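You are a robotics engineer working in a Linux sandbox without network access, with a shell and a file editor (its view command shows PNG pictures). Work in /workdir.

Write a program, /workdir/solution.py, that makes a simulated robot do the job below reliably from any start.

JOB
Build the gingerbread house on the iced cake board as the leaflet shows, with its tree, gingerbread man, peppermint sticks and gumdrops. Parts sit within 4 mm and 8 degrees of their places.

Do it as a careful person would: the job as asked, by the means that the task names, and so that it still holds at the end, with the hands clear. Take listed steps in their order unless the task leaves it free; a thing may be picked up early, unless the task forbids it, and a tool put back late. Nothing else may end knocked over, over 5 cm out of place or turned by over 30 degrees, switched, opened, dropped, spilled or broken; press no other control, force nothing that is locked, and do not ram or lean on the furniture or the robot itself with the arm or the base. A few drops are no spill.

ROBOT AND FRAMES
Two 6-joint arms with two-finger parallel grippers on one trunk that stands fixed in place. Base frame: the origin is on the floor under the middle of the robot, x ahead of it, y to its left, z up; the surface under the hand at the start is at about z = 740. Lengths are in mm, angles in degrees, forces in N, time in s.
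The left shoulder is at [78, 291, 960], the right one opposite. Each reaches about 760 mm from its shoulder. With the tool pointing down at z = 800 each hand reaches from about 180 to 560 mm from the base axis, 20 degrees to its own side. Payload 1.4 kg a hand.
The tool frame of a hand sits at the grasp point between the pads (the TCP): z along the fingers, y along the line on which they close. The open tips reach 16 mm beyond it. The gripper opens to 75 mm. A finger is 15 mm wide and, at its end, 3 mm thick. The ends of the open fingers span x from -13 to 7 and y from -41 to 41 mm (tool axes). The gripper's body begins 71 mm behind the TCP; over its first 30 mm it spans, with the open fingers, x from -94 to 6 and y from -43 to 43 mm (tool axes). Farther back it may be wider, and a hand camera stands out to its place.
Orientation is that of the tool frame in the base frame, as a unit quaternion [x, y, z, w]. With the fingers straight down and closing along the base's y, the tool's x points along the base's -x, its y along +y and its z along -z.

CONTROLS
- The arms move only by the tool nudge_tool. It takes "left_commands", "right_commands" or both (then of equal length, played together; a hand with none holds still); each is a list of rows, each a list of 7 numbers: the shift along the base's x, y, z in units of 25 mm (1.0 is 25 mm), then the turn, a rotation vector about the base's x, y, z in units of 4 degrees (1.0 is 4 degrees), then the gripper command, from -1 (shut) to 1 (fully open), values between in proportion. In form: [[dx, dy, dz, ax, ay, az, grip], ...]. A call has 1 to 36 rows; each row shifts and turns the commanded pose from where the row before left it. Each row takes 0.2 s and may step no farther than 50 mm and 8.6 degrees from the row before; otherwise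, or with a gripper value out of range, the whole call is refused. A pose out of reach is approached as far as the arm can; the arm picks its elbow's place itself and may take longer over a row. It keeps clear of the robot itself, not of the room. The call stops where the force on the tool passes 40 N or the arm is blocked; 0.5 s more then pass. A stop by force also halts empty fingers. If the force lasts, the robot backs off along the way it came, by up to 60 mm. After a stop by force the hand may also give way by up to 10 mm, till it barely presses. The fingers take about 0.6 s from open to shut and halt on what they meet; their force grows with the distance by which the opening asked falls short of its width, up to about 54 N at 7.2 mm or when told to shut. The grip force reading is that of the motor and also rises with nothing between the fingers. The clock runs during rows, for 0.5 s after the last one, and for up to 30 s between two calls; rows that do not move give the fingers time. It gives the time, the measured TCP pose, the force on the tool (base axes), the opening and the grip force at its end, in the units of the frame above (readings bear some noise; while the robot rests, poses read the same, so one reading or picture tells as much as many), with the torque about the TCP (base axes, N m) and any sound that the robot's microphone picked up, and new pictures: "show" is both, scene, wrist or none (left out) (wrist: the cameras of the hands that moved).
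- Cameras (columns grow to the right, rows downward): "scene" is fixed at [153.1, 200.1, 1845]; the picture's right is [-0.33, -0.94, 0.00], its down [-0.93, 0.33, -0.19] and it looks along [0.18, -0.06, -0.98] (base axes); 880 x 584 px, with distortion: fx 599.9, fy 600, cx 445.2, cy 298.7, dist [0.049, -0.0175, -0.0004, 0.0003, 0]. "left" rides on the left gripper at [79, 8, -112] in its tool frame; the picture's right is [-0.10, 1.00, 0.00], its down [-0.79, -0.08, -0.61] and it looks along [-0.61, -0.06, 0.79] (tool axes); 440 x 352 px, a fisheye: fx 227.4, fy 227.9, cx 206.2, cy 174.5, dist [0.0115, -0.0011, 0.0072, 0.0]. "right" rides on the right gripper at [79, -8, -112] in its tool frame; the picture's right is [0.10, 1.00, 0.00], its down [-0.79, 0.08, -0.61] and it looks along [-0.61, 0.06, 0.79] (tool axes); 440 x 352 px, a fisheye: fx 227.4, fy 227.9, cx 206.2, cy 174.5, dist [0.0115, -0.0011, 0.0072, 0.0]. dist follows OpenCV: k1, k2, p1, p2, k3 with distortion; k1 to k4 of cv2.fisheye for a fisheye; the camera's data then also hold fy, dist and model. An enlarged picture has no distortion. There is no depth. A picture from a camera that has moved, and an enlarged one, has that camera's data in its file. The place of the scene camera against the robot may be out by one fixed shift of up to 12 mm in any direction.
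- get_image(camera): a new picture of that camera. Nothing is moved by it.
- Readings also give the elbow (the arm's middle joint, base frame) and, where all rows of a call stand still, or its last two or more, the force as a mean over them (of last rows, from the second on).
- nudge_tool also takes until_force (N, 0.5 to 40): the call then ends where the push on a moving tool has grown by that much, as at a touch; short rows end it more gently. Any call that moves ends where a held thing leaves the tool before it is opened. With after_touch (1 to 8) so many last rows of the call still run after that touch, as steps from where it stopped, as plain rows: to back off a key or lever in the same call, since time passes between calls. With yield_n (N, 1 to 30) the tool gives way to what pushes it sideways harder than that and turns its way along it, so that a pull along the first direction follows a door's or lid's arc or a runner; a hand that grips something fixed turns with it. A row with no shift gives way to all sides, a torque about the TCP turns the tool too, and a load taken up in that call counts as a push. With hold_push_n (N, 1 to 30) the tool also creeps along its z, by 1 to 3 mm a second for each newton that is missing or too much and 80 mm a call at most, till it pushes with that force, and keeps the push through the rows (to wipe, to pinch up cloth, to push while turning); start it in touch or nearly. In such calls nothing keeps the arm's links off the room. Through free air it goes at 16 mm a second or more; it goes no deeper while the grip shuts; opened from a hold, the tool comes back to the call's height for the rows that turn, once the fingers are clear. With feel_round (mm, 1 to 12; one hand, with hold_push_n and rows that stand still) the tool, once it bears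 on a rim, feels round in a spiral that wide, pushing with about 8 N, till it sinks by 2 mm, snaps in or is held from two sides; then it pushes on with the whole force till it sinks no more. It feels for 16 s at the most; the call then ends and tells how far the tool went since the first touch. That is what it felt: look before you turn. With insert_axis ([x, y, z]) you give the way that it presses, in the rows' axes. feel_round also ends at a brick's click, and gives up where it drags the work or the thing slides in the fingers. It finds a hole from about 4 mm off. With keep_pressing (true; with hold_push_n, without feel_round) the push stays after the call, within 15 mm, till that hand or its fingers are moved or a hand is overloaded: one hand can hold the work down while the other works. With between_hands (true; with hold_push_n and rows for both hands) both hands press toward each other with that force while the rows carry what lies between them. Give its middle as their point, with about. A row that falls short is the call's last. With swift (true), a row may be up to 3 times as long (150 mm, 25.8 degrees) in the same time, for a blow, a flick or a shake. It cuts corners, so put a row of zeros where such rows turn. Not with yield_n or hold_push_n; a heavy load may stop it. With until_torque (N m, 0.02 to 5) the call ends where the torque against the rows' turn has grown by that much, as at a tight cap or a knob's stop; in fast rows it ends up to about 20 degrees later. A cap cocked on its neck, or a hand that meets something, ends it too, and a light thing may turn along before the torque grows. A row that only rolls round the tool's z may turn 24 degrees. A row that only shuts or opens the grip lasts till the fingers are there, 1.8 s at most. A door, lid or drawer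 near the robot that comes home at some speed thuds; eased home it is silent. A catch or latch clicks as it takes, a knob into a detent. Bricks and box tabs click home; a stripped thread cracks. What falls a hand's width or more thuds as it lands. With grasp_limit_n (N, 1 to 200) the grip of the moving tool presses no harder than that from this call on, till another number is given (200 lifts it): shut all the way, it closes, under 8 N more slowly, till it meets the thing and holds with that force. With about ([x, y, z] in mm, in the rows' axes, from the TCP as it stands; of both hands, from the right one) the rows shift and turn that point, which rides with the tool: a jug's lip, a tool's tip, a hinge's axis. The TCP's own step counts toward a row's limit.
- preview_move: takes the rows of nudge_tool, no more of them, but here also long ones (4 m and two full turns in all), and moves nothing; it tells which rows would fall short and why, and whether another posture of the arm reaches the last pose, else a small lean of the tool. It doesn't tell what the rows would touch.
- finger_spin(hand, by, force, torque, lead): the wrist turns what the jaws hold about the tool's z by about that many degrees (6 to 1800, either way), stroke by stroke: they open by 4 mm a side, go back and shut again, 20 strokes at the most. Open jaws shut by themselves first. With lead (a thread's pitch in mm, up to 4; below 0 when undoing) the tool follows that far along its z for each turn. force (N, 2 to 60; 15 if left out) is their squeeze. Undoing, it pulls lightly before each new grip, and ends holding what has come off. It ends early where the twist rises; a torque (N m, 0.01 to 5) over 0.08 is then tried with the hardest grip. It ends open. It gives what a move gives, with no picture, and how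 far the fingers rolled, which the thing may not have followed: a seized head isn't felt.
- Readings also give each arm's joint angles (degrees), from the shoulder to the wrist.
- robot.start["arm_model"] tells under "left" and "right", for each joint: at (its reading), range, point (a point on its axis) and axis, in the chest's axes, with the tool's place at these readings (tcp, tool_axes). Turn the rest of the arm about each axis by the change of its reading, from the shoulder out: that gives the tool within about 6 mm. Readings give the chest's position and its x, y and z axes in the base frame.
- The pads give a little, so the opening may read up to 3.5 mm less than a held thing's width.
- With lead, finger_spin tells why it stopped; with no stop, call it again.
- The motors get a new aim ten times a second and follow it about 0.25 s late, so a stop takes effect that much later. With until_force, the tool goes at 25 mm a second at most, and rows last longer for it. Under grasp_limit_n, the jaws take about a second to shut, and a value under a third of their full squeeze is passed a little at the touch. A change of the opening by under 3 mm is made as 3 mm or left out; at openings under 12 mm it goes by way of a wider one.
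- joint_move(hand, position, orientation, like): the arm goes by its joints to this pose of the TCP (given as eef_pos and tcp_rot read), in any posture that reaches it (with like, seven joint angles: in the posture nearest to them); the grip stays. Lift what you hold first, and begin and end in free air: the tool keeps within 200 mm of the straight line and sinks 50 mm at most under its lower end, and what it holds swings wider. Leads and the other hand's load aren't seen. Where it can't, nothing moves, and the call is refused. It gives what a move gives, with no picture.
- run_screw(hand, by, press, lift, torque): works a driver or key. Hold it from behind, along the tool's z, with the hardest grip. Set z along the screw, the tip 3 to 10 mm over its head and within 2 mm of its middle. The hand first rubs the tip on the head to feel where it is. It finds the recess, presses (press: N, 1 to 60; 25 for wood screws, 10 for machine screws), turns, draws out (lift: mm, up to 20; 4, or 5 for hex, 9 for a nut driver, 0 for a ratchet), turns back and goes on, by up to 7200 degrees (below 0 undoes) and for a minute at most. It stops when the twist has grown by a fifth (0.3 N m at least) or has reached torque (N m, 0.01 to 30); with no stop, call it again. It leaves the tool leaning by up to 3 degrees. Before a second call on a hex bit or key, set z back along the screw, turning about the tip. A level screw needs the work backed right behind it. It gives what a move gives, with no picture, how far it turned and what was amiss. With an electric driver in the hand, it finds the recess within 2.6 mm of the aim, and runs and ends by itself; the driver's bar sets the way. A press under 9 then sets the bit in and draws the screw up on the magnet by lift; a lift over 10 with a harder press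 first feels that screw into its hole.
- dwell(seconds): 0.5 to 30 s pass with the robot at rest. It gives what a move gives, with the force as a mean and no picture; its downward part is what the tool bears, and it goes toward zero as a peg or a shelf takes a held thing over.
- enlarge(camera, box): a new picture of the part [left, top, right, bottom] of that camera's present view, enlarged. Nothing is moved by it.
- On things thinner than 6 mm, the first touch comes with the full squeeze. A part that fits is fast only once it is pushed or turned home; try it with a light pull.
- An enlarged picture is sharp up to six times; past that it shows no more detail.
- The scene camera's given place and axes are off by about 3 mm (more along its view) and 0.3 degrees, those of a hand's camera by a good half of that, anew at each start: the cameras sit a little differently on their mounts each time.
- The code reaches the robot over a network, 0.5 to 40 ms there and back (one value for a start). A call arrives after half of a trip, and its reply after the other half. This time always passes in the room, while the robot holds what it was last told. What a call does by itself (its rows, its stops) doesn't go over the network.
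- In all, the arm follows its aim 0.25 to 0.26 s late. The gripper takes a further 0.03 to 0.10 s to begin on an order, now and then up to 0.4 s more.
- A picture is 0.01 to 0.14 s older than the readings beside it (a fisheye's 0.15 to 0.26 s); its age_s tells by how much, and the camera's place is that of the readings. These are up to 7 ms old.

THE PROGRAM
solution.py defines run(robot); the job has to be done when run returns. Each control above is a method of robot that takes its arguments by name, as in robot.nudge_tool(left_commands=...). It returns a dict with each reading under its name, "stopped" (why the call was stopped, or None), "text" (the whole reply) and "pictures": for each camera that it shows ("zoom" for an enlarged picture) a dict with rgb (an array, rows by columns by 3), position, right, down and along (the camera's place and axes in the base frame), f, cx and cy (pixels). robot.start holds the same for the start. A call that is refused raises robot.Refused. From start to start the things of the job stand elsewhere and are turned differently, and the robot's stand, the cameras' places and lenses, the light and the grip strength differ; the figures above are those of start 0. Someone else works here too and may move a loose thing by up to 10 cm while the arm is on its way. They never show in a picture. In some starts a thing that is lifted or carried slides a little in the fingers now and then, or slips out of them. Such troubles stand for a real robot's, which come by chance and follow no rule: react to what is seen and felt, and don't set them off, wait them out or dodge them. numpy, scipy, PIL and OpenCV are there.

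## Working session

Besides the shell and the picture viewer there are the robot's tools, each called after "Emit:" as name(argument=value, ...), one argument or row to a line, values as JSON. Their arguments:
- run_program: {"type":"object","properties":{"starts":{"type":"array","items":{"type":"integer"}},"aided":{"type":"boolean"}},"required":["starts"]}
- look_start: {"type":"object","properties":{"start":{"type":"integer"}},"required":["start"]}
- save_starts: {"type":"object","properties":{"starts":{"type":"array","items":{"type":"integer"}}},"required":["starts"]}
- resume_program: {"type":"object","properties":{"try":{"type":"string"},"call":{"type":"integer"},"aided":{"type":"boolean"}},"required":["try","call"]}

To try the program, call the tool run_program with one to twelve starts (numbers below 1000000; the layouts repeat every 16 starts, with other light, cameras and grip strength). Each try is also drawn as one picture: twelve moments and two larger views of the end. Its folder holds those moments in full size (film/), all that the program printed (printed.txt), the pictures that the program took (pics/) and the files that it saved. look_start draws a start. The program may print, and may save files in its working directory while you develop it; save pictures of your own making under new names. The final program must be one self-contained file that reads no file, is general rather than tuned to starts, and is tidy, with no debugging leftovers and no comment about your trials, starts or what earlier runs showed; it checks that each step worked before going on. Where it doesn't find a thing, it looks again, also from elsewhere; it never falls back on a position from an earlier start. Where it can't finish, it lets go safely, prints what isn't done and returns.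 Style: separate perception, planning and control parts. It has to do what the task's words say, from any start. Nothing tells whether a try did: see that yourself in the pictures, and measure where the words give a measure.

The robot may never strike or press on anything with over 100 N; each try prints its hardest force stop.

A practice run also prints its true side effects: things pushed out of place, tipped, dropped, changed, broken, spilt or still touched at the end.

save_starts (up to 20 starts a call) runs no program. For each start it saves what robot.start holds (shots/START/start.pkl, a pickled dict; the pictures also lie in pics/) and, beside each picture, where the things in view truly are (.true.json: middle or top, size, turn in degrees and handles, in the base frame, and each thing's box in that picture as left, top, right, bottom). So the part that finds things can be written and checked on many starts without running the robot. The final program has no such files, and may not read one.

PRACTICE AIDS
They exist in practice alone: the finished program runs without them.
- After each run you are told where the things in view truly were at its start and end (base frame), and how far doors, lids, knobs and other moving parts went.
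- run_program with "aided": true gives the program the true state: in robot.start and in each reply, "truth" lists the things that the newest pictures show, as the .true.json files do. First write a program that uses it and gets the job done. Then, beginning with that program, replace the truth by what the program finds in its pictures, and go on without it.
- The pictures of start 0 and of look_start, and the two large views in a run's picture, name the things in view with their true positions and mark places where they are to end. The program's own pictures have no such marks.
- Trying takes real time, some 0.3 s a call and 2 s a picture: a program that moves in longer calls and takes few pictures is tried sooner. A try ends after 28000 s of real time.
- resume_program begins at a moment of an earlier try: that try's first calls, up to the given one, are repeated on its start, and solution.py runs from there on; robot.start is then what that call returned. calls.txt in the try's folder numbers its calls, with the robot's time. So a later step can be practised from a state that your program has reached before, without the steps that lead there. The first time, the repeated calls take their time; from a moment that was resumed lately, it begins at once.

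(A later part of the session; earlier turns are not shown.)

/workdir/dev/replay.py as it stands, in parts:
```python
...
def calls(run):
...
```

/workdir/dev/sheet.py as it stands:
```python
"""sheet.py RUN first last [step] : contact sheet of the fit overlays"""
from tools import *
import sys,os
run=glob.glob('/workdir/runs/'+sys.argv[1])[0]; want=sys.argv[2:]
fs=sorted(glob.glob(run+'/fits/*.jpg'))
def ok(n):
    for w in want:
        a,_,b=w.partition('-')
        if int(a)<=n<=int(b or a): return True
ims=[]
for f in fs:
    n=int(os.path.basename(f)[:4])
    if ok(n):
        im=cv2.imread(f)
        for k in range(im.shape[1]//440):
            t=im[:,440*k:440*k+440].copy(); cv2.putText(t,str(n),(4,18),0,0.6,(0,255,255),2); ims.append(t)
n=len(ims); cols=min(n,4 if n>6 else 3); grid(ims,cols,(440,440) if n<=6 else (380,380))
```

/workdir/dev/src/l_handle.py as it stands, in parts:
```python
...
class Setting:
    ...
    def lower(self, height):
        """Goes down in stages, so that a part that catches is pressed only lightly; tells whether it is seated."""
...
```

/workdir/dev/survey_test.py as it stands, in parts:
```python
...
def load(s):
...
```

Emit:
run_program(
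  starts=[9,13,0,1],
  aided=true,
)

```text
start 9: the program ran to its end; ended at 478 s after 269 calls; force stops 0; side effects: ginger door broken; ginger gable0 is still touched; picture: runs/014_start9/film.png
truly, at the start (base frame, mm): iced cake board middle [415.0, -12.0, 752.0], turned -3.0 degrees; gingerbread wall middle [314.0, 256.0, 779.0], turned -90.0 degrees; doorway gable middle [418.0, 255.0, 801.0], turned -90.0 degrees; tree half middle [411.0, 423.0, 789.0], turned -96.0 degrees; gingerbread roof middle [310.0, -224.0, 752.0], turned -8.0 degrees; gingerbread wall middle [366.0, 255.0, 779.0], turned -90.0 degrees; window gable middle [470.0, 255.0, 801.0], turned -90.0 degrees; tree half middle [463.0, 418.0, 789.0], turned -96.0 degrees; gingerbread roof middle [424.0, -212.0, 752.0], turned 3.0 degrees; gingerbread door cookie middle [308.0, 433.0, 773.0], turned -96.0 degrees; gingerbread man middle [360.0, 428.0, 778.0], turned -96.0 degrees; gingerbread chimney middle [517.0, -424.0, 763.0], turned -160.0 degrees; peppermint stick middle [580.0, -261.0, 775.0], turned -85.0 degrees; peppermint stick middle [583.0, -301.0, 775.0], turned -85.0 degrees; red gumdrop middle [464.0, -402.0, 750.0], turned -82.0 degrees; green gumdrop middle [503.0, -224.0, 750.0], turned 8.0 degrees
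truly, at the end (base frame, mm): iced cake board middle [415.0, -12.0, 752.0], turned -3.0 degrees; gingerbread wall middle [433.0, 8.0, 781.0], turned -93.0 degrees; doorway gable middle [390.0, -40.0, 869.0], turned -3.0 degrees; tree half middle [411.0, 423.0, 789.0], turned -96.0 degrees; gingerbread roof middle [310.0, -224.0, 752.0], turned -8.0 degrees; gingerbread wall middle [349.0, 13.0, 781.0], turned -92.0 degrees; window gable middle [392.0, 59.0, 803.0], turned -2.0 degrees; tree half middle [463.0, 418.0, 789.0], turned -96.0 degrees; gingerbread roof middle [424.0, -212.0, 752.0], turned 3.0 degrees; gingerbread door cookie middle [10800.0, 10200.0, -59975.0], turned -96.0 degrees; gingerbread man middle [360.0, 428.0, 778.0], turned -96.0 degrees; gingerbread chimney middle [517.0, -424.0, 763.0], turned -160.0 degrees; yellow gumdrop middle [433.0, -497.0, 750.0], turned -16.0 degrees; candy holder middle [581.0, -281.0, 748.0], turned -85.0 degrees; cookie rack middle [391.0, 255.0, 748.0], turned -90.0 degrees; leaflet middle [721.0, -260.0, 873.0], turned 90.0 degrees
CRASH <run_path>.Trouble: the doorway gable does not go into its place

start 13: the program ran to its end; ended at 587 s after 338 calls; force stops 0; side effects: ginger door broken; ginger roof0 is still touched; picture: runs/014_start13/film.png
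truly, at the start (base frame, mm): iced cake board middle [425.0, 20.0, 752.0], turned 8.0 degrees; gingerbread wall middle [343.0, 247.0, 779.0], turned -94.0 degrees; doorway gable middle [447.0, 240.0, 801.0], turned -94.0 degrees; tree half middle [424.0, 438.0, 789.0], turned -61.0 degrees; gingerbread roof middle [340.0, -295.0, 752.0], turned -177.0 degrees; gingerbread wall middle [395.0, 243.0, 779.0], turned -94.0 degrees; window gable middle [499.0, 236.0, 801.0], turned -94.0 degrees; tree half middle [470.0, 463.0, 789.0], turned -61.0 degrees; gingerbread roof middle [465.0, -230.0, 752.0], turned 18.0 degrees; gingerbread door cookie middle [333.0, 388.0, 773.0], turned -61.0 degrees; gingerbread man middle [379.0, 413.0, 778.0], turned -61.0 degrees; gingerbread chimney middle [376.0, -408.0, 763.0], turned -13.0 degrees; peppermint stick middle [563.0, -243.0, 775.0], turned -92.0 degrees; peppermint stick middle [561.0, -283.0, 775.0], turned -92.0 degrees; red gumdrop middle [507.0, -347.0, 750.0], turned -174.0 degrees; green gumdrop middle [559.0, -185.0, 750.0], turned 89.0 degrees
truly, at the end (base frame, mm): iced cake board middle [425.0, 20.0, 752.0], turned 8.0 degrees; gingerbread wall middle [436.0, 43.0, 781.0], turned -82.0 degrees; doorway gable middle [399.0, -12.0, 803.0], turned 8.0 degrees; tree half middle [424.0, 438.0, 789.0], turned -61.0 degrees; gingerbread roof middle [438.0, 41.0, 849.0], turned -173.0 degrees; gingerbread wall middle [351.0, 30.0, 781.0], turned -82.0 degrees; window gable middle [385.0, 83.0, 803.0], turned 8.0 degrees; tree half middle [470.0, 463.0, 789.0], turned -61.0 degrees; gingerbread roof middle [465.0, -230.0, 752.0], turned 18.0 degrees; gingerbread door cookie middle [10800.0, 10200.0, -59975.0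], turned -61.0 degrees; gingerbread man middle [379.0, 413.0, 778.0], turned -61.0 degrees; peppermint stick middle [563.0, -243.0, 775.0], turned -92.0 degrees; peppermint stick middle [561.0, -283.0, 775.0], turned -92.0 degrees; red gumdrop middle [507.0, -347.0, 750.0], turned -174.0 degrees; green gumdrop middle [559.0, -185.0, 750.0], turned 89.0 degrees; yellow gumdrop middle [562.0, -355.0, 750.0], turned 102.0 degrees
CRASH <run_path>.Trouble: the roof does not go into its place

start 0: the program ran to its end; ended at 940 s after 509 calls; force stops 0; side effects: ginger door broken; ginger drop2 is still touched; picture: runs/014_start0/film.png
truly, at the start (base frame, mm): iced cake board middle [421.0, 13.0, 752.0], turned 173.0 degrees; gingerbread wall middle [360.0, 250.0, 779.0], turned -95.0 degrees; doorway gable middle [463.0, 241.0, 801.0], turned -95.0 degrees; tree half middle [487.0, 419.0, 789.0], turned -97.0 degrees; gingerbread roof middle [351.0, -426.0, 752.0], turned -160.0 degrees; gingerbread wall middle [411.0, 246.0, 779.0], turned -95.0 degrees; window gable middle [515.0, 237.0, 801.0], turned -95.0 degrees; tree half middle [539.0, 412.0, 789.0], turned -97.0 degrees; gingerbread roof middle [395.0, -206.0, 752.0], turned 1.0 degrees; gingerbread door cookie middle [384.0, 432.0, 773.0], turned -97.0 degrees; gingerbread man middle [436.0, 426.0, 778.0], turned -97.0 degrees; gingerbread chimney middle [479.0, -453.0, 763.0], turned -34.0 degrees; peppermint stick middle [478.0, -202.0, 775.0], turned -91.0 degrees; peppermint stick middle [478.0, -242.0, 775.0], turned -91.0 degrees; red gumdrop middle [288.0, -185.0, 750.0], turned -28.0 degrees; green gumdrop middle [467.0, -304.0, 750.0], turned -119.0 degrees
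truly, at the end (base frame, mm): iced cake board middle [422.0, 13.0, 752.0], turned 173.0 degrees; gingerbread wall middle [402.0, -6.0, 781.0], turned -97.0 degrees; doorway gable middle [453.0, 37.0, 803.0], turned -7.0 degrees; tree half middle [327.0, -21.0, 791.0], turned 174.0 degrees; gingerbread roof middle [370.0, 9.0, 793.0], turned 176.0 degrees; gingerbread wall middle [490.0, -17.0, 781.0], turned -97.0 degrees; window gable middle [440.0, -58.0, 803.0], turned -7.0 degrees; tree half middle [329.0, -20.0, 791.0], turned 85.0 degrees; gingerbread roof middle [489.0, -14.0, 839.0], turned -7.0 degrees; gingerbread door cookie middle [10800.0, 10200.0, -59975.0], turned -98.0 degrees; gingerbread man middle [530.0, 73.0, 780.0], turned 173.0 degrees; gingerbread chimney middle [446.0, -24.0, 767.0], turned -31.0 degrees; peppermint stick middle [478.0, -202.0, 775.0], turned -91.0 degrees; peppermint stick middle [478.0, -242.0, 775.0], turned -91.0 degrees; red gumdrop middle [288.0, -185.0, 750.0], turned -28.0 degrees; green gumdrop middle [467.0, -304.0, 750.0], turned -119.0 degrees
CRASH <run_path>.Trouble: no way for the left arm

start 1: the program ran to its end; ended at 610 s after 338 calls; force stops 0; side effects: ginger door broken; ginger roof1 is still touched; picture: runs/014_start1/film.png
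truly, at the start (base frame, mm): iced cake board middle [377.0, 40.0, 752.0], turned -180.0 degrees; gingerbread wall middle [242.0, 285.0, 779.0], turned -100.0 degrees; doorway gable middle [345.0, 267.0, 801.0], turned -100.0 degrees; tree half middle [346.0, 465.0, 789.0], turned -98.0 degrees; gingerbread roof middle [294.0, -177.0, 752.0], turned -2.0 degrees; gingerbread wall middle [294.0, 276.0, 779.0], turned -100.0 degrees; window gable middle [396.0, 258.0, 801.0], turned -100.0 degrees; tree half middle [398.0, 458.0, 789.0], turned -98.0 degrees; gingerbread roof middle [415.0, -214.0, 752.0], turned -8.0 degrees; gingerbread door cookie middle [243.0, 479.0, 773.0], turned -98.0 degrees; gingerbread man middle [295.0, 472.0, 778.0], turned -98.0 degrees; gingerbread chimney middle [509.0, -389.0, 763.0], turned -37.0 degrees; peppermint stick middle [516.0, -195.0, 775.0], turned -92.0 degrees; peppermint stick middle [515.0, -235.0, 775.0], turned -92.0 degrees; red gumdrop middle [506.0, -110.0, 750.0], turned 9.0 degrees; green gumdrop middle [360.0, -387.0, 750.0], turned -98.0 degrees
truly, at the end (base frame, mm): iced cake board middle [377.0, 40.0, 752.0], turned -180.0 degrees; gingerbread wall middle [363.0, 18.0, 781.0], turned 90.0 degrees; doorway gable middle [406.0, 66.0, 803.0], turned 180.0 degrees; tree half middle [346.0, 465.0, 789.0], turned -98.0 degrees; gingerbread roof middle [352.0, 18.0, 836.0], turned -18.0 degrees; gingerbread wall middle [449.0, 18.0, 781.0], turned 90.0 degrees; window gable middle [408.0, -30.0, 803.0], turned 180.0 degrees; tree half middle [398.0, 458.0, 789.0], turned -98.0 degrees; gingerbread roof middle [459.0, 13.0, 856.0], turned -1.0 degrees; gingerbread door cookie middle [10750.0, 10250.0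, -59975.0], turned -97.0 degrees; gingerbread man middle [295.0, 472.0, 778.0], turned -98.0 degrees; gingerbread chimney middle [509.0, -389.0, 763.0], turned -37.0 degrees; peppermint stick middle [516.0, -195.0, 775.0], turned -92.0 degrees; peppermint stick middle [515.0, -235.0, 775.0], turned -92.0 degrees; red gumdrop middle [506.0, -110.0, 750.0], turned 9.0 degrees; green gumdrop middle [360.0, -387.0, 750.0], turned -98.0 degrees
CRASH <run_path>.Trouble: the roof does not go into its place
```

```bash
cd /workdir/runs; sed -n '/PLAN door/,/PLAN window/p' 014_start9/log.txt | cut -c1-200; for s in 13 0 1; do sed -n '/PLAN door/,/PLAN window/p' 014_start$s/log.txt | grep "PLAN\|gripped\|lifted\|SET\|down"| cut -c1-200; done; cat 014_start9/printed.txt | tail -5
```

```text
[137 270s] PLAN door left 0.80 0 [-0.1 0.0 -1.0 -4.4 -0.0 44.0]
[139 278s]   look door (219,0.90) (35,0.73) hand [0.0 0.1 -0.8] thing [-2.7 1.6] -0.10
[141 281s]   look door (216,0.84) (36,0.65) hand [-0.1 0.0 -1.3] thing [-0.2 0.2] -0.00
[143 284s]   look door (189,0.75) (38,0.58) hand [0.0 -0.2 0.4] thing [0.0 -0.1] 0.10
[143 284s]   hover 10.00 [-0.5 -0.8 0.9] [0.0 -0.8 -0.1]
[145 286s]   look door (196,0.79) (37,0.55) hand [0.5 -0.2 0.4] thing [-0.1 -0.0] 0.10
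[145 286s]   down [0.4 0.7 -0.1]
[146 288s]   gripped 6.70 50.80
[147 290s]   lifted 6.70 50.60
[148 290s]   in hand (10,0.19) [0.2 -0.0 -0.3 0.6 0.2 0.1]
[153 307s]   board (((351,0.82),(9,0.17)),((369,0.82),(23,0.79))) part [3.0 0.1 -2.5 0.0 -2.5 0.0] hands ((1.68,0.83),(1.42,0.39))
[156 310s]   board (((355,0.83),(4,0.08)),((350,0.84),(9,0.31))) part [-0.0 0.0 -0.2 -0.1 -0.1 -0.0] hands ((1.88,0.32),(0.93,0.01))
[156 310s]   hover 12.50 [2.1 1.0 9.4 -0.1 -0.3 0.0] [2.1 1.0]
[159 313s]   board (((352,0.82),(2,0.04)),((390,0.84),(25,0.60))) part [0.7 0.1 -0.4 0.0 -0.3 -0.0] hands ((2.95,0.18),(0.82,0.15))
[159 313s]   hover 12.50 [-1.1 -1.6 16.5 -0.0 -0.3 -0.3] [1.1 1.7]
[162 316s]   board (((355,0.83),(10,0.19)),((383,0.85),(29,0.66))) part [-0.0 -0.0 0.1 0.1 -0.7 -0.0] hands ((1.39,0.21),(0.15,0.09))
[162 316s]   hover 12.50 [0.6 0.1 11.7 0.2 -1.0 -0.0] [0.6 0.1]
[165 319s]   board (((361,0.88),(5,0.14)),((310,0.79),(15,0.88))) part [0.3 0.2 0.1 -0.5 -0.1 0.0] hands ((1.58,0.48),(0.98,0.24))
[165 319s]   down -2.00 [1.8 2.2 -5.4 -0.5 -1.1 0.2] lag [-0.7 1.0 -2.6]
[169 323s]   board (((392,0.85),(11,0.23)),((343,0.80),(2,0.09))) part [-0.1 -0.8 0.0 1.5 -0.1 -0.2] hands ((1.83,0.30),(0.49,0.06))
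[169 323s]   SET door [1.7 1.1 -5.3 0.9 -1.1 0.0] TRUE ([38.9 315.9 26.0],-87.00,0)
[170 325s] STATE 170 cpu 94.96
[170 325s] PLAN window gable left 0.20 0 [0.1 0.0 -1.0 -0.6 0.0 91.0]
[207 380s] PLAN doorway gable left 0.50 0 [0.3 0.0 -1.0 -1.8 0.0 88.8]
[209 386s]   look doorway gable (252,0.91) (89,0.83) hand [-0.3 -0.0 -1.2] thing [0.2 0.1] 0.20
[211 388s]   look doorway gable (277,0.81) (85,0.73) hand [-0.2 -0.1 -1.5] thing [0.8 0.4] -0.10
[213 391s]   look doorway gable (308,0.87) (95,0.70) hand [0.3 -0.4 0.0] thing [0.2 0.2] 0.00
[213 391s]   hover 14.00 [-0.0 -0.8 0.6] [0.0 -0.3 0.1]
[215 394s]   look doorway gable (313,0.86) (102,0.71) hand [-0.1 0.1 0.1] thing [-0.0 -0.0] -0.10
[215 394s]   down [0.1 -0.2 -0.5]
[216 397s]   gripped 3.60 22.20
[217 399s]   lifted 3.60 21.10
[218 399s]   in hand (86,0.64) [-0.4 -0.1 -0.2 -0.5 -0.4 -0.8]
[223 420s]   board (((376,0.83),(43,0.42)),((164,0.68),(111,0.84))) part [0.3 0.1 -0.4 -0.1 -0.6 0.1] hands ((2.36,0.13),(3.20,0.34))
[226 424s]   board (((397,0.82),(37,0.47)),((177,0.74),(82,0.77))) part [-0.0 -0.1 -0.1 -0.1 -0.2 0.6] hands ((1.33,0.35),(1.51,0.25))
[226 424s]   hover 66.00 [-1.0 1.3 64.6 0.2 0.1 0.7] [1.0 2.0]
[229 427s]   board (((404,0.84),(48,0.49)),((174,0.75),(92,0.84))) part [-0.0 0.0 0.2 -0.2 -0.0 -0.0] hands ((0.39,0.11),(0.63,0.16))
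[229 427s]   hover 66.00 [0.3 -0.1 66.2 -0.3 -0.1 -0.1] [0.3 0.2]
[232 431s]   board (((415,0.82),(34,0.47)),((147,0.73),(87,0.81))) part [0.1 -0.1 0.0 -0.1 -0.0 0.5] hands ((0.66,0.20),(0.64,0.17))
[232 431s]   down 34 [-0.2 -0.1 38.0 -0.3 -0.5 0.7] lag [-0.4 0.1 3.4]
[235 434s]   board (((420,0.85),(36,0.49)),((174,0.76),(81,0.84))) part [0.1 -0.0 0.1 -0.0 0.1 0.0] hands ((0.80,0.16),(0.19,0.02))
[235 434s]   down 23 [1.2 -1.4 27.8 -0.5 -0.6 0.7] lag [0.5 -0.9 3.9]
[235 434s]   JAM
[239 440s]   board (((391,0.82),(45,0.46)),((181,0.77),(91,0.83))) part [-0.3 -0.1 0.0 -0.3 -0.0 0.2] hands ((1.86,0.07),(1.36,0.27))
[239 440s]   hover 66.00 [0.2 -0.0 64.7 -0.3 0.0 0.3] [0.2 0.3]
[242 444s]   board (((398,0.80),(42,0.53)),((171,0.79),(85,0.83))) part [0.1 -0.0 0.4 0.2 -0.1 -0.1] hands ((0.46,0.18),(0.44,0.04))
[242 444s]   down 34 [-0.4 -1.1 36.6 -0.0 -0.3 0.2] lag [-0.4 -0.5 1.9]
[245 446s]   board (((390,0.79),(39,0.51)),((166,0.72),(76,0.78))) part [0.1 -0.1 0.0 -0.2 -0.0 0.0] hands ((0.81,0.22),(0.41,0.07))
[245 446s]   down 23 [0.6 -2.0 27.2 -0.4 -0.6 0.2] lag [0.1 -1.0 3.5]
[245 446s]   JAM
[249 453s]   board (((364,0.78),(42,0.49)),((165,0.70),(89,0.84))) part [-0.6 -0.1 0.0 -0.0 -0.3 0.2] hands ((1.14,0.27),(0.93,0.16))
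[249 453s]   hover 66.00 [-1.0 1.0 64.3 0.1 0.0 0.1] [1.0 1.1]
[252 456s]   board (((374,0.78),(46,0.49)),((163,0.69),(89,0.82))) part [0.1 -0.1 0.1 -0.3 -0.1 -0.2] hands ((1.29,0.26),(0.83,0.21))
[252 456s]   hover 66.00 [0.4 -0.2 65.5 -0.5 -0.2 -0.5] [0.4 0.7]
[255 460s]   board (((382,0.77),(37,0.45)),((151,0.69),(96,0.80))) part [-0.2 -0.2 -0.1 -0.1 0.1 0.1] hands ((2.14,0.44),(0.35,0.06))
[255 460s]   down 34 [1.5 -2.3 39.7 -0.5 -0.3 0.3] lag [0.6 -0.4 4.0]
[255 460s]   JAM
[259 465s]   board (((377,0.79),(43,0.51)),((157,0.67),(86,0.79))) part [0.0 -0.1 0.0 0.3 0.0 0.1] hands ((0.91,0.20),(0.32,0.05))
[259 465s]   hover 66.00 [-0.9 1.0 64.2 0.2 0.4 0.0] [0.9 1.1]
[262 468s]   board (((370,0.78),(44,0.47)),((157,0.66),(86,0.77))) part [0.1 -0.0 0.2 -0.0 0.1 -0.2] hands ((0.62,0.14),(0.17,0.03))
[262 468s]   hover 66.00 [0.2 0.1 66.1 0.1 0.1 -0.1] [0.2 0.1]
[265 472s]   board (((391,0.79),(40,0.52)),((143,0.69),(74,0.80))) part [0.3 -0.1 -0.0 -0.0 -0.0 0.3] hands ((0.28,0.18),(0.30,0.08))
[265 472s]   down 34 [-0.3 -0.3 34.1 -0.0 -0.1 0.4] lag [-0.5 -0.2 0.4]
[268 475s]   board (((348,0.70),(39,0.52)),((136,0.54),(71,0.73))) part [0.0 -0.0 -0.0 0.0 -0.0 -0.1] hands ((1.24,0.25),(0.65,0.23))
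[268 475s]   down 23 [5.0 -1.1 28.1 -0.2 -1.2 0.5] lag [2.2 -1.1 4.0]
[268 475s]   JAM
Traceback (most recent call last):
  File "solution.py", line 1896, in run
    try: _run(_ROBOT)
         ~~~~^^^^^^^^
  File "solution.py", line 1789, in run
    steps.remove(build(scene, steps))
                 ~~~~~^^^^^^^^^^^^^^
  File "solution.py", line 1776, in build
    Setting(scene, transfer).carry_out()
    ~~~~~~~~~~~~~~~~~~~~~~~~~~~~~~~~~~^^
  File "solution.py", line 1750, in carry_out
    raise Trouble(f"the {self.part.name} does not go into its place")
<run_path>.Trouble: the doorway gable does not go into its place
[152 287s] PLAN door left 0.80 0 [0.1 0.0 -1.0 4.4 0.0 44.0]
[160 301s]   down [0.7 -1.3 1.4]
[161 304s]   gripped 5.40 24.30
[162 306s]   lifted 5.40 24.10
[180 339s]   down -2.00 [0.8 0.5 -3.2 -0.0 -0.1 -0.0] lag [0.3 -1.5 -0.8]
[184 344s]   SET door [0.2 0.4 -3.5 -0.5 0.2 0.1] TRUE ([103.2 263.8 26.0],-102.00,0)
[185 346s] PLAN window gable left 0.20 0 [0.1 0.0 -1.0 -0.6 0.0 91.0]
[222 404s] PLAN doorway gable left 0.40 0 [0.3 0.0 -1.0 -1.8 0.0 88.8]
[230 418s]   down [0.4 -0.9 0.6]
[231 421s]   gripped 4.00 21.80
[232 423s]   lifted 3.80 22.00
[253 462s]   down 34 [-1.1 0.4 33.9 0.1 -0.1 0.8] lag [-0.4 0.1 -0.4]
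[256 465s]   down 23 [-0.4 -0.5 23.4 -0.1 -0.2 0.7] lag [0.0 0.2 0.4]
[259 469s]   down -2.00 [-0.7 1.4 -0.4 0.6 0.1 -0.0] lag [-0.2 1.2 1.3]
[263 474s]   SET doorway gable [-0.8 1.9 -0.8 0.0 0.4 -0.0] TRUE ([0.7 -0.5 -0.5],0.00,0)
[264 476s] PLAN roof left 2.60 0 [0.4 -0.7 -0.6 -2.7 4.6 20.5]
[273 498s]   down [-1.4 -0.6 -0.3]
[274 500s]   gripped 18.00 15.20
[275 502s]   lifted 18.00 15.50
[298 538s]   down -2.00 [2.2 -4.1 4.4 5.6 -1.0 -0.2] lag [4.3 -2.8 3.5]
[311 554s]   down -2.00 [2.0 -2.3 4.7 -5.0 -1.0 -0.6] lag [4.8 -2.4 4.0]
[327 573s]   down -2.00 [2.6 -2.1 9.6 -0.5 -0.9 -0.2] lag [6.8 -1.6 5.7]
[337 584s]   down -2.00 [4.2 -3.4 9.4 -0.7 -0.9 -0.4] lag [8.5 -2.4 5.4]
[142 280s] PLAN door left 1.00 0 [0.3 -0.0 -1.0 -6.8 0.0 43.8]
[151 297s]   down [-0.1 -0.7 0.2]
[152 300s]   gripped 6.70 38.40
[153 302s]   lifted 6.70 38.30
[170 327s]   down -2.00 [0.9 -1.4 -2.6 -0.1 0.8 0.3] lag [-0.7 0.0 0.2]
[174 332s]   SET door [0.6 -0.9 -3.0 0.2 0.4 1.2] TRUE ([35.9 -182.3 26.0],-268.00,0)
[175 334s] PLAN window gable left 1.30 0 [0.4 0.0 -0.9 -3.0 0.0 90.3]
[206 410s] PLAN doorway gable left 0.50 0 [0.3 0.0 -1.0 -1.8 0.0 88.8]
[216 428s]   down [-0.4 -0.3 -0.2]
[217 431s]   gripped 3.70 20.20
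[218 433s]   lifted 3.70 20.50
[239 466s]   down 34 [0.9 0.3 35.8 0.2 -0.2 0.2] lag [0.4 0.5 2.4]
[242 469s]   down 23 [0.9 0.4 24.3 0.4 -0.1 0.2] lag [0.4 -0.3 1.6]
[245 472s]   down -2.00 [-0.1 1.0 -0.8 0.4 -0.1 0.6] lag [0.1 0.5 1.8]
[249 477s]   SET doorway gable [0.1 0.2 -2.0 -0.5 0.4 1.0] TRUE ([2.7 -0.5 -0.5],-179.00,0)
[250 478s] PLAN roof right 0.20 0 [0.0 0.0 -1.0 -0.0 0.0 23.0]
[258 493s]   down [0.8 0.4 -0.6]
[259 496s]   gripped 18.10 15.40
[260 498s]   lifted 18.10 16.00
[281 537s]   down 4 [-2.1 2.3 5.2 0.3 -0.4 -0.4] lag [-1.6 1.7 -0.1]
[284 540s]   down -2.00 [-1.1 3.1 2.6 0.8 -1.6 -0.5] lag [-2.4 2.1 1.9]
[291 547s]   SET roof [0.2 3.9 -3.8 2.1 -1.5 -1.8] TRUE ([36.5 -12.3 -47.8],3.00,71)
[292 549s] PLAN roof right 3.30 0 [0.5 0.5 -0.6 -3.8 -3.8 20.5]
[300 561s]   down [-0.5 -0.4 -0.5]
[301 564s]   gripped 18.00 14.30
[302 566s]   lifted 17.90 15.70
[322 602s]   down -2.00 [0.7 2.5 5.5 2.7 -0.5 -0.2] lag [3.8 1.4 4.6]
[335 617s]   down -2.00 [-1.5 1.8 2.5 -2.7 0.7 1.1] lag [2.5 1.4 2.8]
[342 625s]   SET roof [2.3 2.6 -0.9 0.4 0.6 -1.0] TRUE ([0.1 -3.7 -1.8],-181.00,38)
[343 627s] PLAN lower tree half left 0.20 0 [-0.1 0.0 -1.0 11.6 -0.0 70.0]
[352 643s]   down [0.5 -0.2 0.4]
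[353 645s]   gripped 3.80 19.20
[354 647s]   lifted 3.80 18.80
[375 688s]   down -2.00 [0.7 0.1 -0.6 0.0 -0.7 0.3] lag [-0.7 0.2 1.9]
[379 693s]   SET lower tree half [0.0 1.5 -0.6 0.5 -0.3 -1.6] TRUE ([0.4 -0.2 0.0],1.00,0)
[380 694s] PLAN chimney right 0.70 0 [-0.4 0.0 -0.9 3.0 -0.0 45.3]
[390 710s]   down [0.4 -0.2 -0.8]
[391 713s]   gripped 27.70 15.70
[392 715s]   lifted 27.70 16.30
[410 748s]   down 3 [-0.1 -0.8 6.2 0.3 1.0 0.1] lag [0.6 1.3 3.1]
[413 751s]   down -2.00 [-0.6 0.3 1.8 0.3 0.7 -0.2] lag [1.3 -1.3 3.6]
[417 755s]   SET chimney [-1.2 -0.6 2.2 0.5 0.0 -0.5] TRUE ([0.3 11.4 -109.3],-204.00,87)
[418 757s] PLAN man left 0.70 0 [-0.3 0.0 -0.9 2.4 -0.0 50.6]
[428 772s]   down [-0.0 -0.2 0.4]
[429 775s]   gripped 3.70 20.50
[430 777s]   lifted 3.70 20.60
[454 814s]   down -2.00 [0.4 0.7 0.8 -0.1 -0.1 0.4] lag [-0.6 -0.2 2.4]
[458 818s]   SET man [-0.4 1.8 -1.2 0.7 -0.8 0.6] TRUE ([1.3 1.6 0.2],0.00,0)
[459 820s] PLAN upper tree half left 1.80 3 [-0.0 0.0 -1.0 -18.0 -0.0 48.0]
[471 838s]   down [1.0 0.7 1.0]
[472 841s]   gripped 3.60 20.50
[473 843s]   lifted 3.60 20.00
[486 897s]   down 34 [-1.4 -1.5 34.8 -0.3 -0.1 -0.2] lag [1.4 -1.4 1.0]
[489 900s]   down 23 [-1.3 -1.3 23.6 -0.1 0.5 0.3] lag [1.5 -1.4 1.1]
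[492 904s]   down -2.00 [-1.0 -1.7 -0.9 0.4 0.3 0.8] lag [1.1 -1.1 2.1]
[496 909s]   SET upper tree half [-2.1 -2.3 -1.3 0.7 0.1 1.5] TRUE ([-1.9 1.5 0.0],-88.00,0)
[497 911s] PLAN yellow gumdrop right 3.90 0 [0.0 0.0 -1.0 -0.0 -0.0 18.5]
[506 935s]   down [0.6 0.9 -0.4]
[507 938s]   gripped 19.00 9.20
[508 940s]   lifted 19.00 9.00
[145 301s] PLAN door left 1.70 0 [-0.3 0.0 -1.0 1.8 -0.0 46.8]
[153 316s]   down [-0.2 -0.6 0.5]
[154 319s]   gripped 6.40 43.80
[155 321s]   lifted 6.40 43.30
[170 346s]   down -2.00 [-0.1 -0.3 -0.7 -0.5 -0.2 0.2] lag [-0.3 0.1 1.1]
[174 350s]   SET door [0.1 0.1 -1.7 -0.6 -0.2 1.1] TRUE ([80.8 -177.8 26.0],80.00,0)
[175 352s] PLAN window gable left 0.50 0 [-0.3 0.0 -1.0 1.8 -0.0 90.8]
[208 409s] PLAN doorway gable left 0.20 0 [-0.1 0.0 -1.0 0.6 -0.0 89.0]
[218 424s]   down [0.1 -1.0 -1.8]
[219 427s]   gripped 3.80 18.10
[220 430s]   lifted 3.80 17.50
[230 443s]   down 34 [0.5 -0.5 32.8 -0.3 0.3 0.1] lag [-0.2 -0.2 0.1]
[233 446s]   down 23 [0.7 -0.3 21.4 -0.4 0.3 0.0] lag [-0.4 -0.0 -2.1]
[236 449s]   down -2.00 [0.2 -0.5 -2.0 -0.6 0.0 0.2] lag [-0.7 0.0 1.2]
[240 454s]   SET doorway gable [0.2 0.6 -2.4 1.0 -0.6 0.6] TRUE ([2.6 -0.2 -0.5],1.00,0)
[241 455s] PLAN roof right 0.30 0 [0.0 0.0 -1.0 -0.0 -0.0 23.0]
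[251 476s]   down [-0.5 0.5 -0.8]
[252 479s]   gripped 18.60 15.40
[253 481s]   lifted 18.60 15.70
[271 512s]   down 4 [0.9 2.0 4.1 0.5 -0.5 -0.1] lag [1.3 1.6 0.6]
[274 515s]   down -2.00 [1.8 2.8 1.6 0.7 -0.5 0.5] lag [-0.4 2.0 3.3]
[278 519s]   SET roof [-3.4 -0.8 -4.3 1.3 -0.4 -7.0] TRUE ([10.4 -3.4 -3.8],165.00,38)
[279 521s] PLAN roof left 2.30 0 [-0.6 0.4 -0.7 4.3 -2.5 20.9]
[288 539s]   down [-1.5 0.7 -0.0]
[289 542s]   gripped 17.90 15.50
[290 544s]   lifted 17.90 14.30
[304 570s]   down -2.00 [-2.5 3.5 7.3 0.1 0.2 -0.3] lag [6.0 -3.2 6.3]
[317 585s]   down -2.00 [-1.5 1.6 8.1 1.5 0.8 -0.2] lag [5.4 -1.7 5.9]
[324 593s]   down -2.00 [-2.5 2.3 6.6 1.2 1.7 -0.2] lag [4.9 -2.2 6.0]
[337 608s]   down -2.00 [-1.0 1.9 7.3 1.7 1.1 0.0] lag [4.4 -1.9 5.9]
CRASH <run_path>.Trouble: the doorway gable does not go into its place
```

```bash
cd /workdir/dev; cat > /tmp/t.py <<'E'
import pickle,sys,numpy as np
for s in (9,13,0,1):
    f=open(f'/workdir/runs/014_start{s}/calls.pkl','rb'); last=None
    while True:
        try: n,name,args,r=pickle.load(f)
        except EOFError: break
        t=r.get('truth')
        if t:
            t=t['things'] if isinstance(t,dict) else t
            d=[x for x in t if 'door c' in x['name']]
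            if d:
                c=(tuple(np.round(d[0]['centre']).astype(int).tolist()),d[0]['tilt'])
                if c!=last: print(s,n,name,c); last=c
        if r.get('text') and ('sound' in r['text'].lower() or 'crack' in r['text'].lower() or 'snap' in r['text'].lower()):
            print(s,n,name,[l for l in r['text'].split('\n') if 'sound' in l.lower() or 'crack' in l.lower() or 'snap' in l.lower()])
E
./py /tmp/t.py
```

```text
9 0 start ((308, 433, 773), 0)
9 146 nudge_tool ((10800, 10200, -59975), 1)
13 0 start ((333, 388, 773), 0)
13 161 nudge_tool ((10800, 10200, -59975), 1)
0 0 start ((384, 432, 773), 0)
0 152 nudge_tool ((10800, 10200, -59975), 1)
1 0 start ((243, 479, 773), 0)
1 154 nudge_tool ((10750, 10250, -59975), 0)
```

```bash
cd /workdir/dev; ./py sheet.py 014_start9 139-156; cat > /tmp/t.py <<'E'
import pickle,sys,numpy as np
f=open(f'/workdir/runs/014_start9/calls.pkl','rb')
while True:
    try: n,name,args,r=pickle.load(f)
    except EOFError: break
    if n in (88,146,147): print(n,name,{k:(v if 'comm' not in k else v[-1]) for k,v in args.items()},r['text'][:900])
    if n==0: print([x for x in r['truth']['things'] if 'door c' in x['name'] or 'man' in x['name']] if isinstance(r['truth'],dict) else [x for x in r['truth'] if 'door c' in x['name'] or 'man' in x['name']])
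E
./py /tmp/t.py
```

```text
[{'name': 'gingerbread door cookie', 'centre': [308.0, 433.0, 773.0], 'size': [30.0, 6.0, 50.0], 'yaw': -96.0, 'tilt': 0, 'foot_top_z': [748.0, 798.0]}, {'name': 'gingerbread man', 'centre': [360.0, 428.0, 778.0], 'size': [45.0, 6.0, 60.0], 'yaw': -96.0, 'tilt': 0, 'foot_top_z': [748.0, 808.0]}]
88 nudge_tool {'left_commands': [0.0, 0.0, 0.0, 0.0, 0.0, 0.0, -1.0], 'grasp_limit_n': 20} clock: 191.0
left_eef_pos: [361.4, 263.0, 804.9]
left_tcp_rot: [0.673, 0.738, -0.003, -0.034]
left_wrist_force: [0.9, 0.1, 1.1]
left_mean force: [0.06, -0.02, 0.79]
left_ft_torque: [-0.1, 0.0, 0.01]
left_finger_gap: 3.6
left_finger_force: 22.4
left_joint angles: [15.6, 25.3, 0.0, 116.7, 41.6, 91.5, -69.1]
left_elbow: [188.1, 264.1, 1199.2]
right_eef_pos: [248.1, -43.0, 976.6]
right_tcp_rot: [0.373, 0.877, 0.177, 0.244]
right_wrist_force: [-0.3, -0.1, 0.2]
right_mean force: [-0.13, -0.1, 0.07]
right_ft_torque: [-0.03, 0.02, 0.01]
right_finger_gap: 75.0
right_finger_force: 0.0
right_joint angles: [59.1, -14.7, 0.0, 123.7, 45.0, 114.5, 99.4]
right_elbow: [36.1, -339.8, 1215.2]
left joints allow a turn about the tool's z of: [40.0, -200.0]
chest position: [0.1, 0.0, 960.0]
chest axes: [[1.0, 0.0, 0.0], [0.0, 1.0, 0.0], [0.0, 0.0, 1.0]]
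146 nudge_tool {'left_commands': [0.0, 0.0, 0.0, 0.0, 0.0, 0.0, -1.0], 'grasp_limit_n': 20} clock: 288.2
left_eef_pos: [315.7, 436.5, 789.8]
left_tcp_rot: [-0.706, 0.707, 0.05, -0.004]
left_wrist_force: [-1.6, -1.3, -0.4]
left_mean force: [-1.14, -0.87, 0.44]
left_ft_torque: [-0.01, 0.02, 0.01]
left_finger_gap: 6.7
left_finger_force: 50.8
left_joint angles: [-32.3, 24.9, 0.0, 120.4, 36.4, 95.5, 57.7]
left_elbow: [170.9, 370.1, 1198.8]
right_eef_pos: [195.9, -34.1, 926.7]
right_tcp_rot: [0.248, 0.875, 0.224, 0.35]
right_wrist_force: [-0.7, -0.8, -0.1]
right_mean force: [-0.06, -0.09, 0.16]
right_ft_torque: [0.0, 0.03, 0.03]
right_finger_gap: 75.0
right_finger_force: 0.0
right_joint angles: [78.0, -18.7, 0.0, 142.8, 26.8, 131.5, 98.4]
right_elbow: [46.9, -363.1, 1210.0]
left joints allow a turn about the tool's z of: [190.0, -60.0]
chest position: [0.1, 0.0, 960.0]
chest axes: [[1.0, 0.0, 0.0], [0.0, 1.0, 0.0], [0.0, 0.0, 1.0]]
heard: crash
147 nudge_tool {'left_commands': [0.0, 0.0, 0.0, 0.0, 0.0, 0.0, -1.0]} clock: 290.4
left_eef_pos: [317.5, 436.7, 819.2]
left_tcp_rot: [0.706, -0.706, -0.051, 0.001]
left_wrist_force: [0.8, 0.7, -1.1]
left_ft_torque: [-0.01, -0.07, -0.02]
left_finger_gap: 6.7
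left_finger_force: 50.6
left_joint angles: [-32.0, 20.7, 0.0, 118.1, 42.5, 95.7, 58.1]
left_elbow: [156.1, 359.9, 1207.0]
right_eef_pos: [195.9, -34.1, 926.7]
right_tcp_rot: [0.248, 0.875, 0.224, 0.35]
right_wrist_force: [0.2, 0.7, 0.1]
right_ft_torque: [-0.04, 0.03, 0.01]
right_finger_gap: 75.0
right_finger_force: 0.0
right_joint angles: [78.0, -18.7, 0.0, 142.8, 26.8, 131.5, 98.5]
right_elbow: [46.9, -363.1, 1210.0]
left joints allow a turn about the tool's z of: [190.0, -60.0]
chest position: [0.1, 0.0, 960.0]
chest axes: [[1.0, 0.0, 0.0], [0.0, 1.0, 0.0], [0.0, 0.0, 1.0]]
```

View /tmp/v.png

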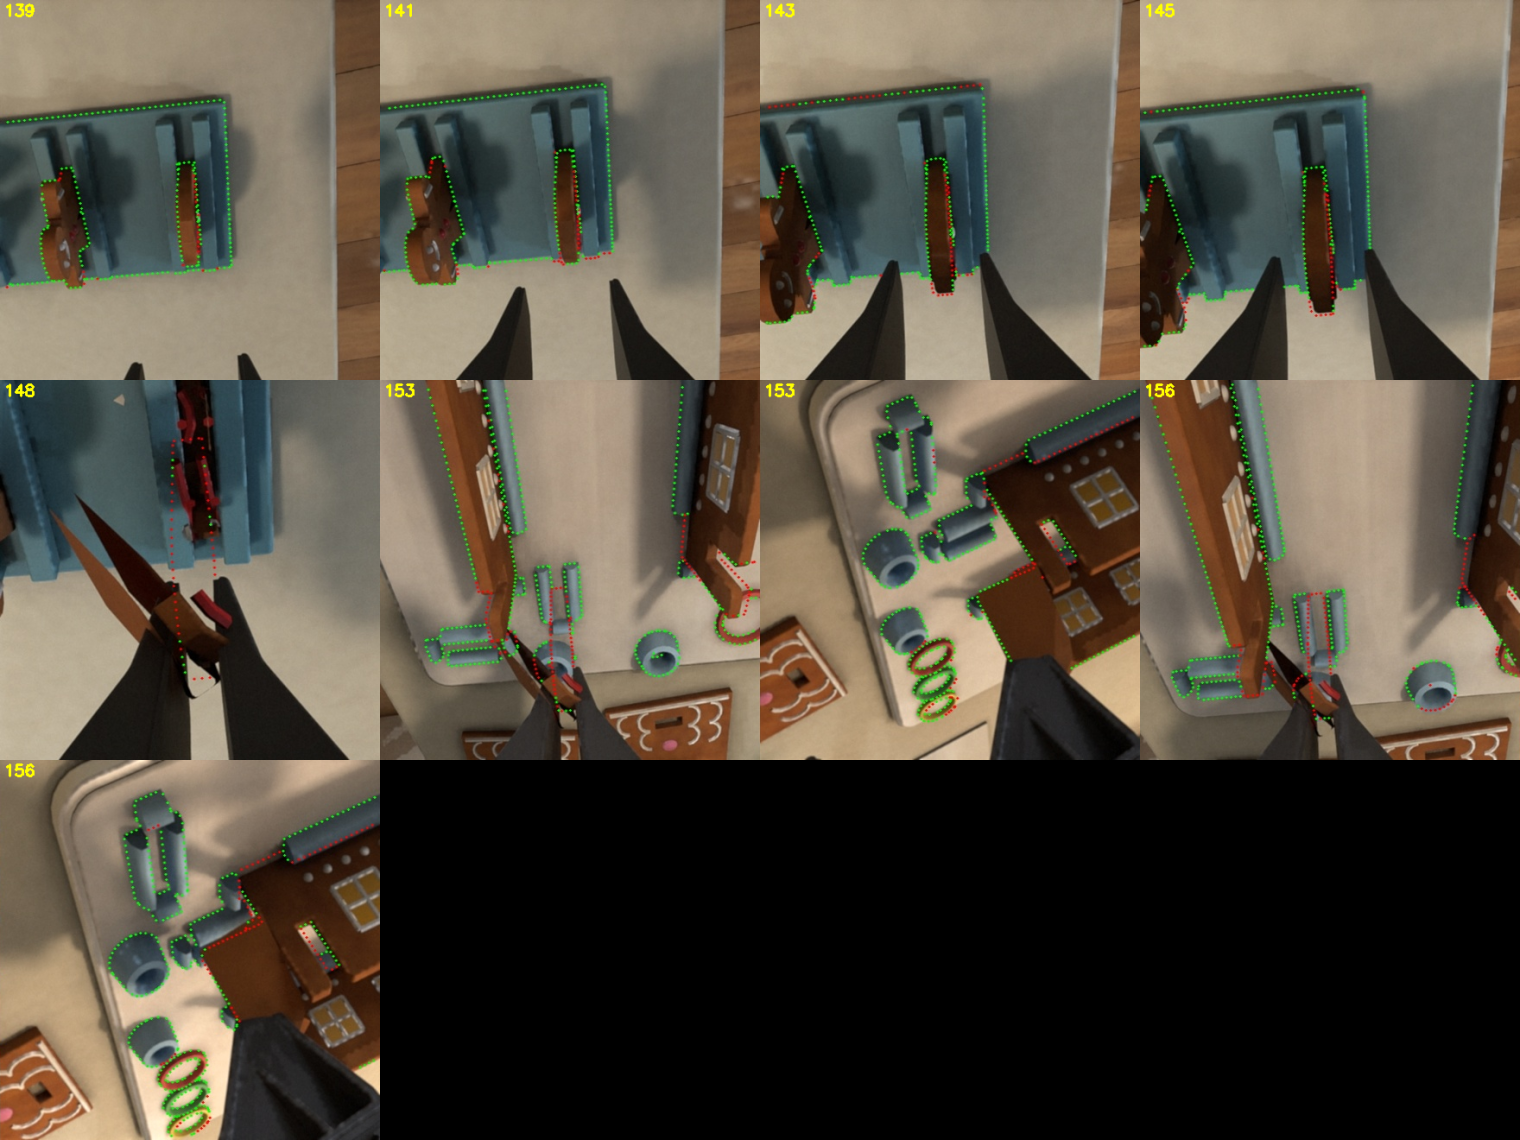

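```bash
cd /workdir/runs; sed -n '/PLAN roof/,/JAM/p' 014_start13/log.txt | cut -c1-220 | head -40; cd ../dev; ./py sheet.py 014_start13 275-298
```

```text
[264 476s] PLAN roof left 2.60 0 [0.4 -0.7 -0.6 -2.7 4.6 20.5]
[267 490s]   look roof (127,0.92) (127,0.92) hand [4.0 -0.3 3.2] thing [7.6 0.2] 0.10
[269 493s]   look roof (138,0.88) (138,0.88) hand [5.3 -0.1 4.3] thing [0.7 -0.3] 0.10
[271 496s]   look roof (146,0.94) (146,0.94) hand [-0.6 -0.1 0.1] thing [-0.1 0.3] 0.00
[271 496s]   hover 10.00 [-1.3 -0.4 0.6] [-0.2 -0.1 0.1]
[273 498s]   look roof (130,0.86) (130,0.86) hand [0.7 -0.4 0.5] thing [0.1 0.0] 0.00
[273 498s]   down [-1.4 -0.6 -0.3]
[274 500s]   gripped 18.00 15.20
[275 502s]   lifted 18.00 15.50
[276 502s]   in hand (79,0.58) [-0.0 -0.6 0.1 0.9 -0.3 -1.2]
[280 518s]   board (((156,0.87),(58,0.47)),((265,0.82),(55,0.70))) part [0.1 2.2 0.7 -0.4 2.9 0.8] hands ((1.41,0.24),(1.82,0.42))
[283 522s]   board (((153,0.96),(51,0.50)),((284,0.86),(33,0.60))) part [-0.0 0.0 0.0 0.7 -0.1 0.2] hands ((1.43,0.26),(0.93,0.13))
[283 522s]   hover 14.00 [-0.2 1.9 13.0 0.9 -0.0 -0.0] [0.3 1.9]
[286 525s]   board (((156,0.97),(52,0.50)),((279,0.84),(36,0.68))) part [0.1 0.1 0.1 0.0 0.2 0.2] hands ((0.26,0.17),(0.30,0.11))
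[286 525s]   hover 14.00 [0.8 -0.6 13.7 0.1 0.4 0.2] [0.9 0.7]
[289 528s]   board (((150,0.98),(55,0.51)),((281,0.86),(36,0.65))) part [0.1 0.1 0.1 -0.1 0.1 0.2] hands ((0.24,0.04),(0.44,0.07))
[289 528s]   hover 14.00 [0.0 0.9 13.7 0.0 0.0 0.5] [0.6 1.2]
[292 532s]   board (((158,0.95),(55,0.51)),((277,0.86),(36,0.67))) part [0.1 0.1 -0.1 0.1 0.0 0.3] hands ((0.35,0.10),(0.19,0.04))
[292 532s]   hover 14.00 [-1.1 0.2 15.2 -0.0 0.1 0.2] [1.3 0.3]
[295 535s]   board (((153,0.98),(53,0.51)),((278,0.86),(35,0.65))) part [0.1 0.0 -0.0 0.0 -0.1 0.3] hands ((0.30,0.06),(0.12,0.03))
[295 535s]   hover 14.00 [-0.3 -0.4 14.7 0.0 -0.1 0.4] [0.8 0.7]
[298 538s]   board (((154,0.92),(31,0.37)),((270,0.82),(17,0.36))) part [-0.1 -0.5 0.1 6.9 0.0 -0.1] hands ((0.95,0.36),(0.80,0.14))
[298 538s]   down -2.00 [2.2 -4.1 4.4 5.6 -1.0 -0.2] lag [4.3 -2.8 3.5]
[301 542s]   board (((134,0.81),(49,0.56)),((265,0.84),(21,0.40))) part [-0.0 0.4 0.2 6.4 2.3 0.1] hands ((1.66,0.30),(0.28,0.05))
[301 542s]   press [2.5 -5.9 4.2 5.3 -0.6 -0.8] lag [9.7 -5.2 7.0]
[301 542s]   JAM
```

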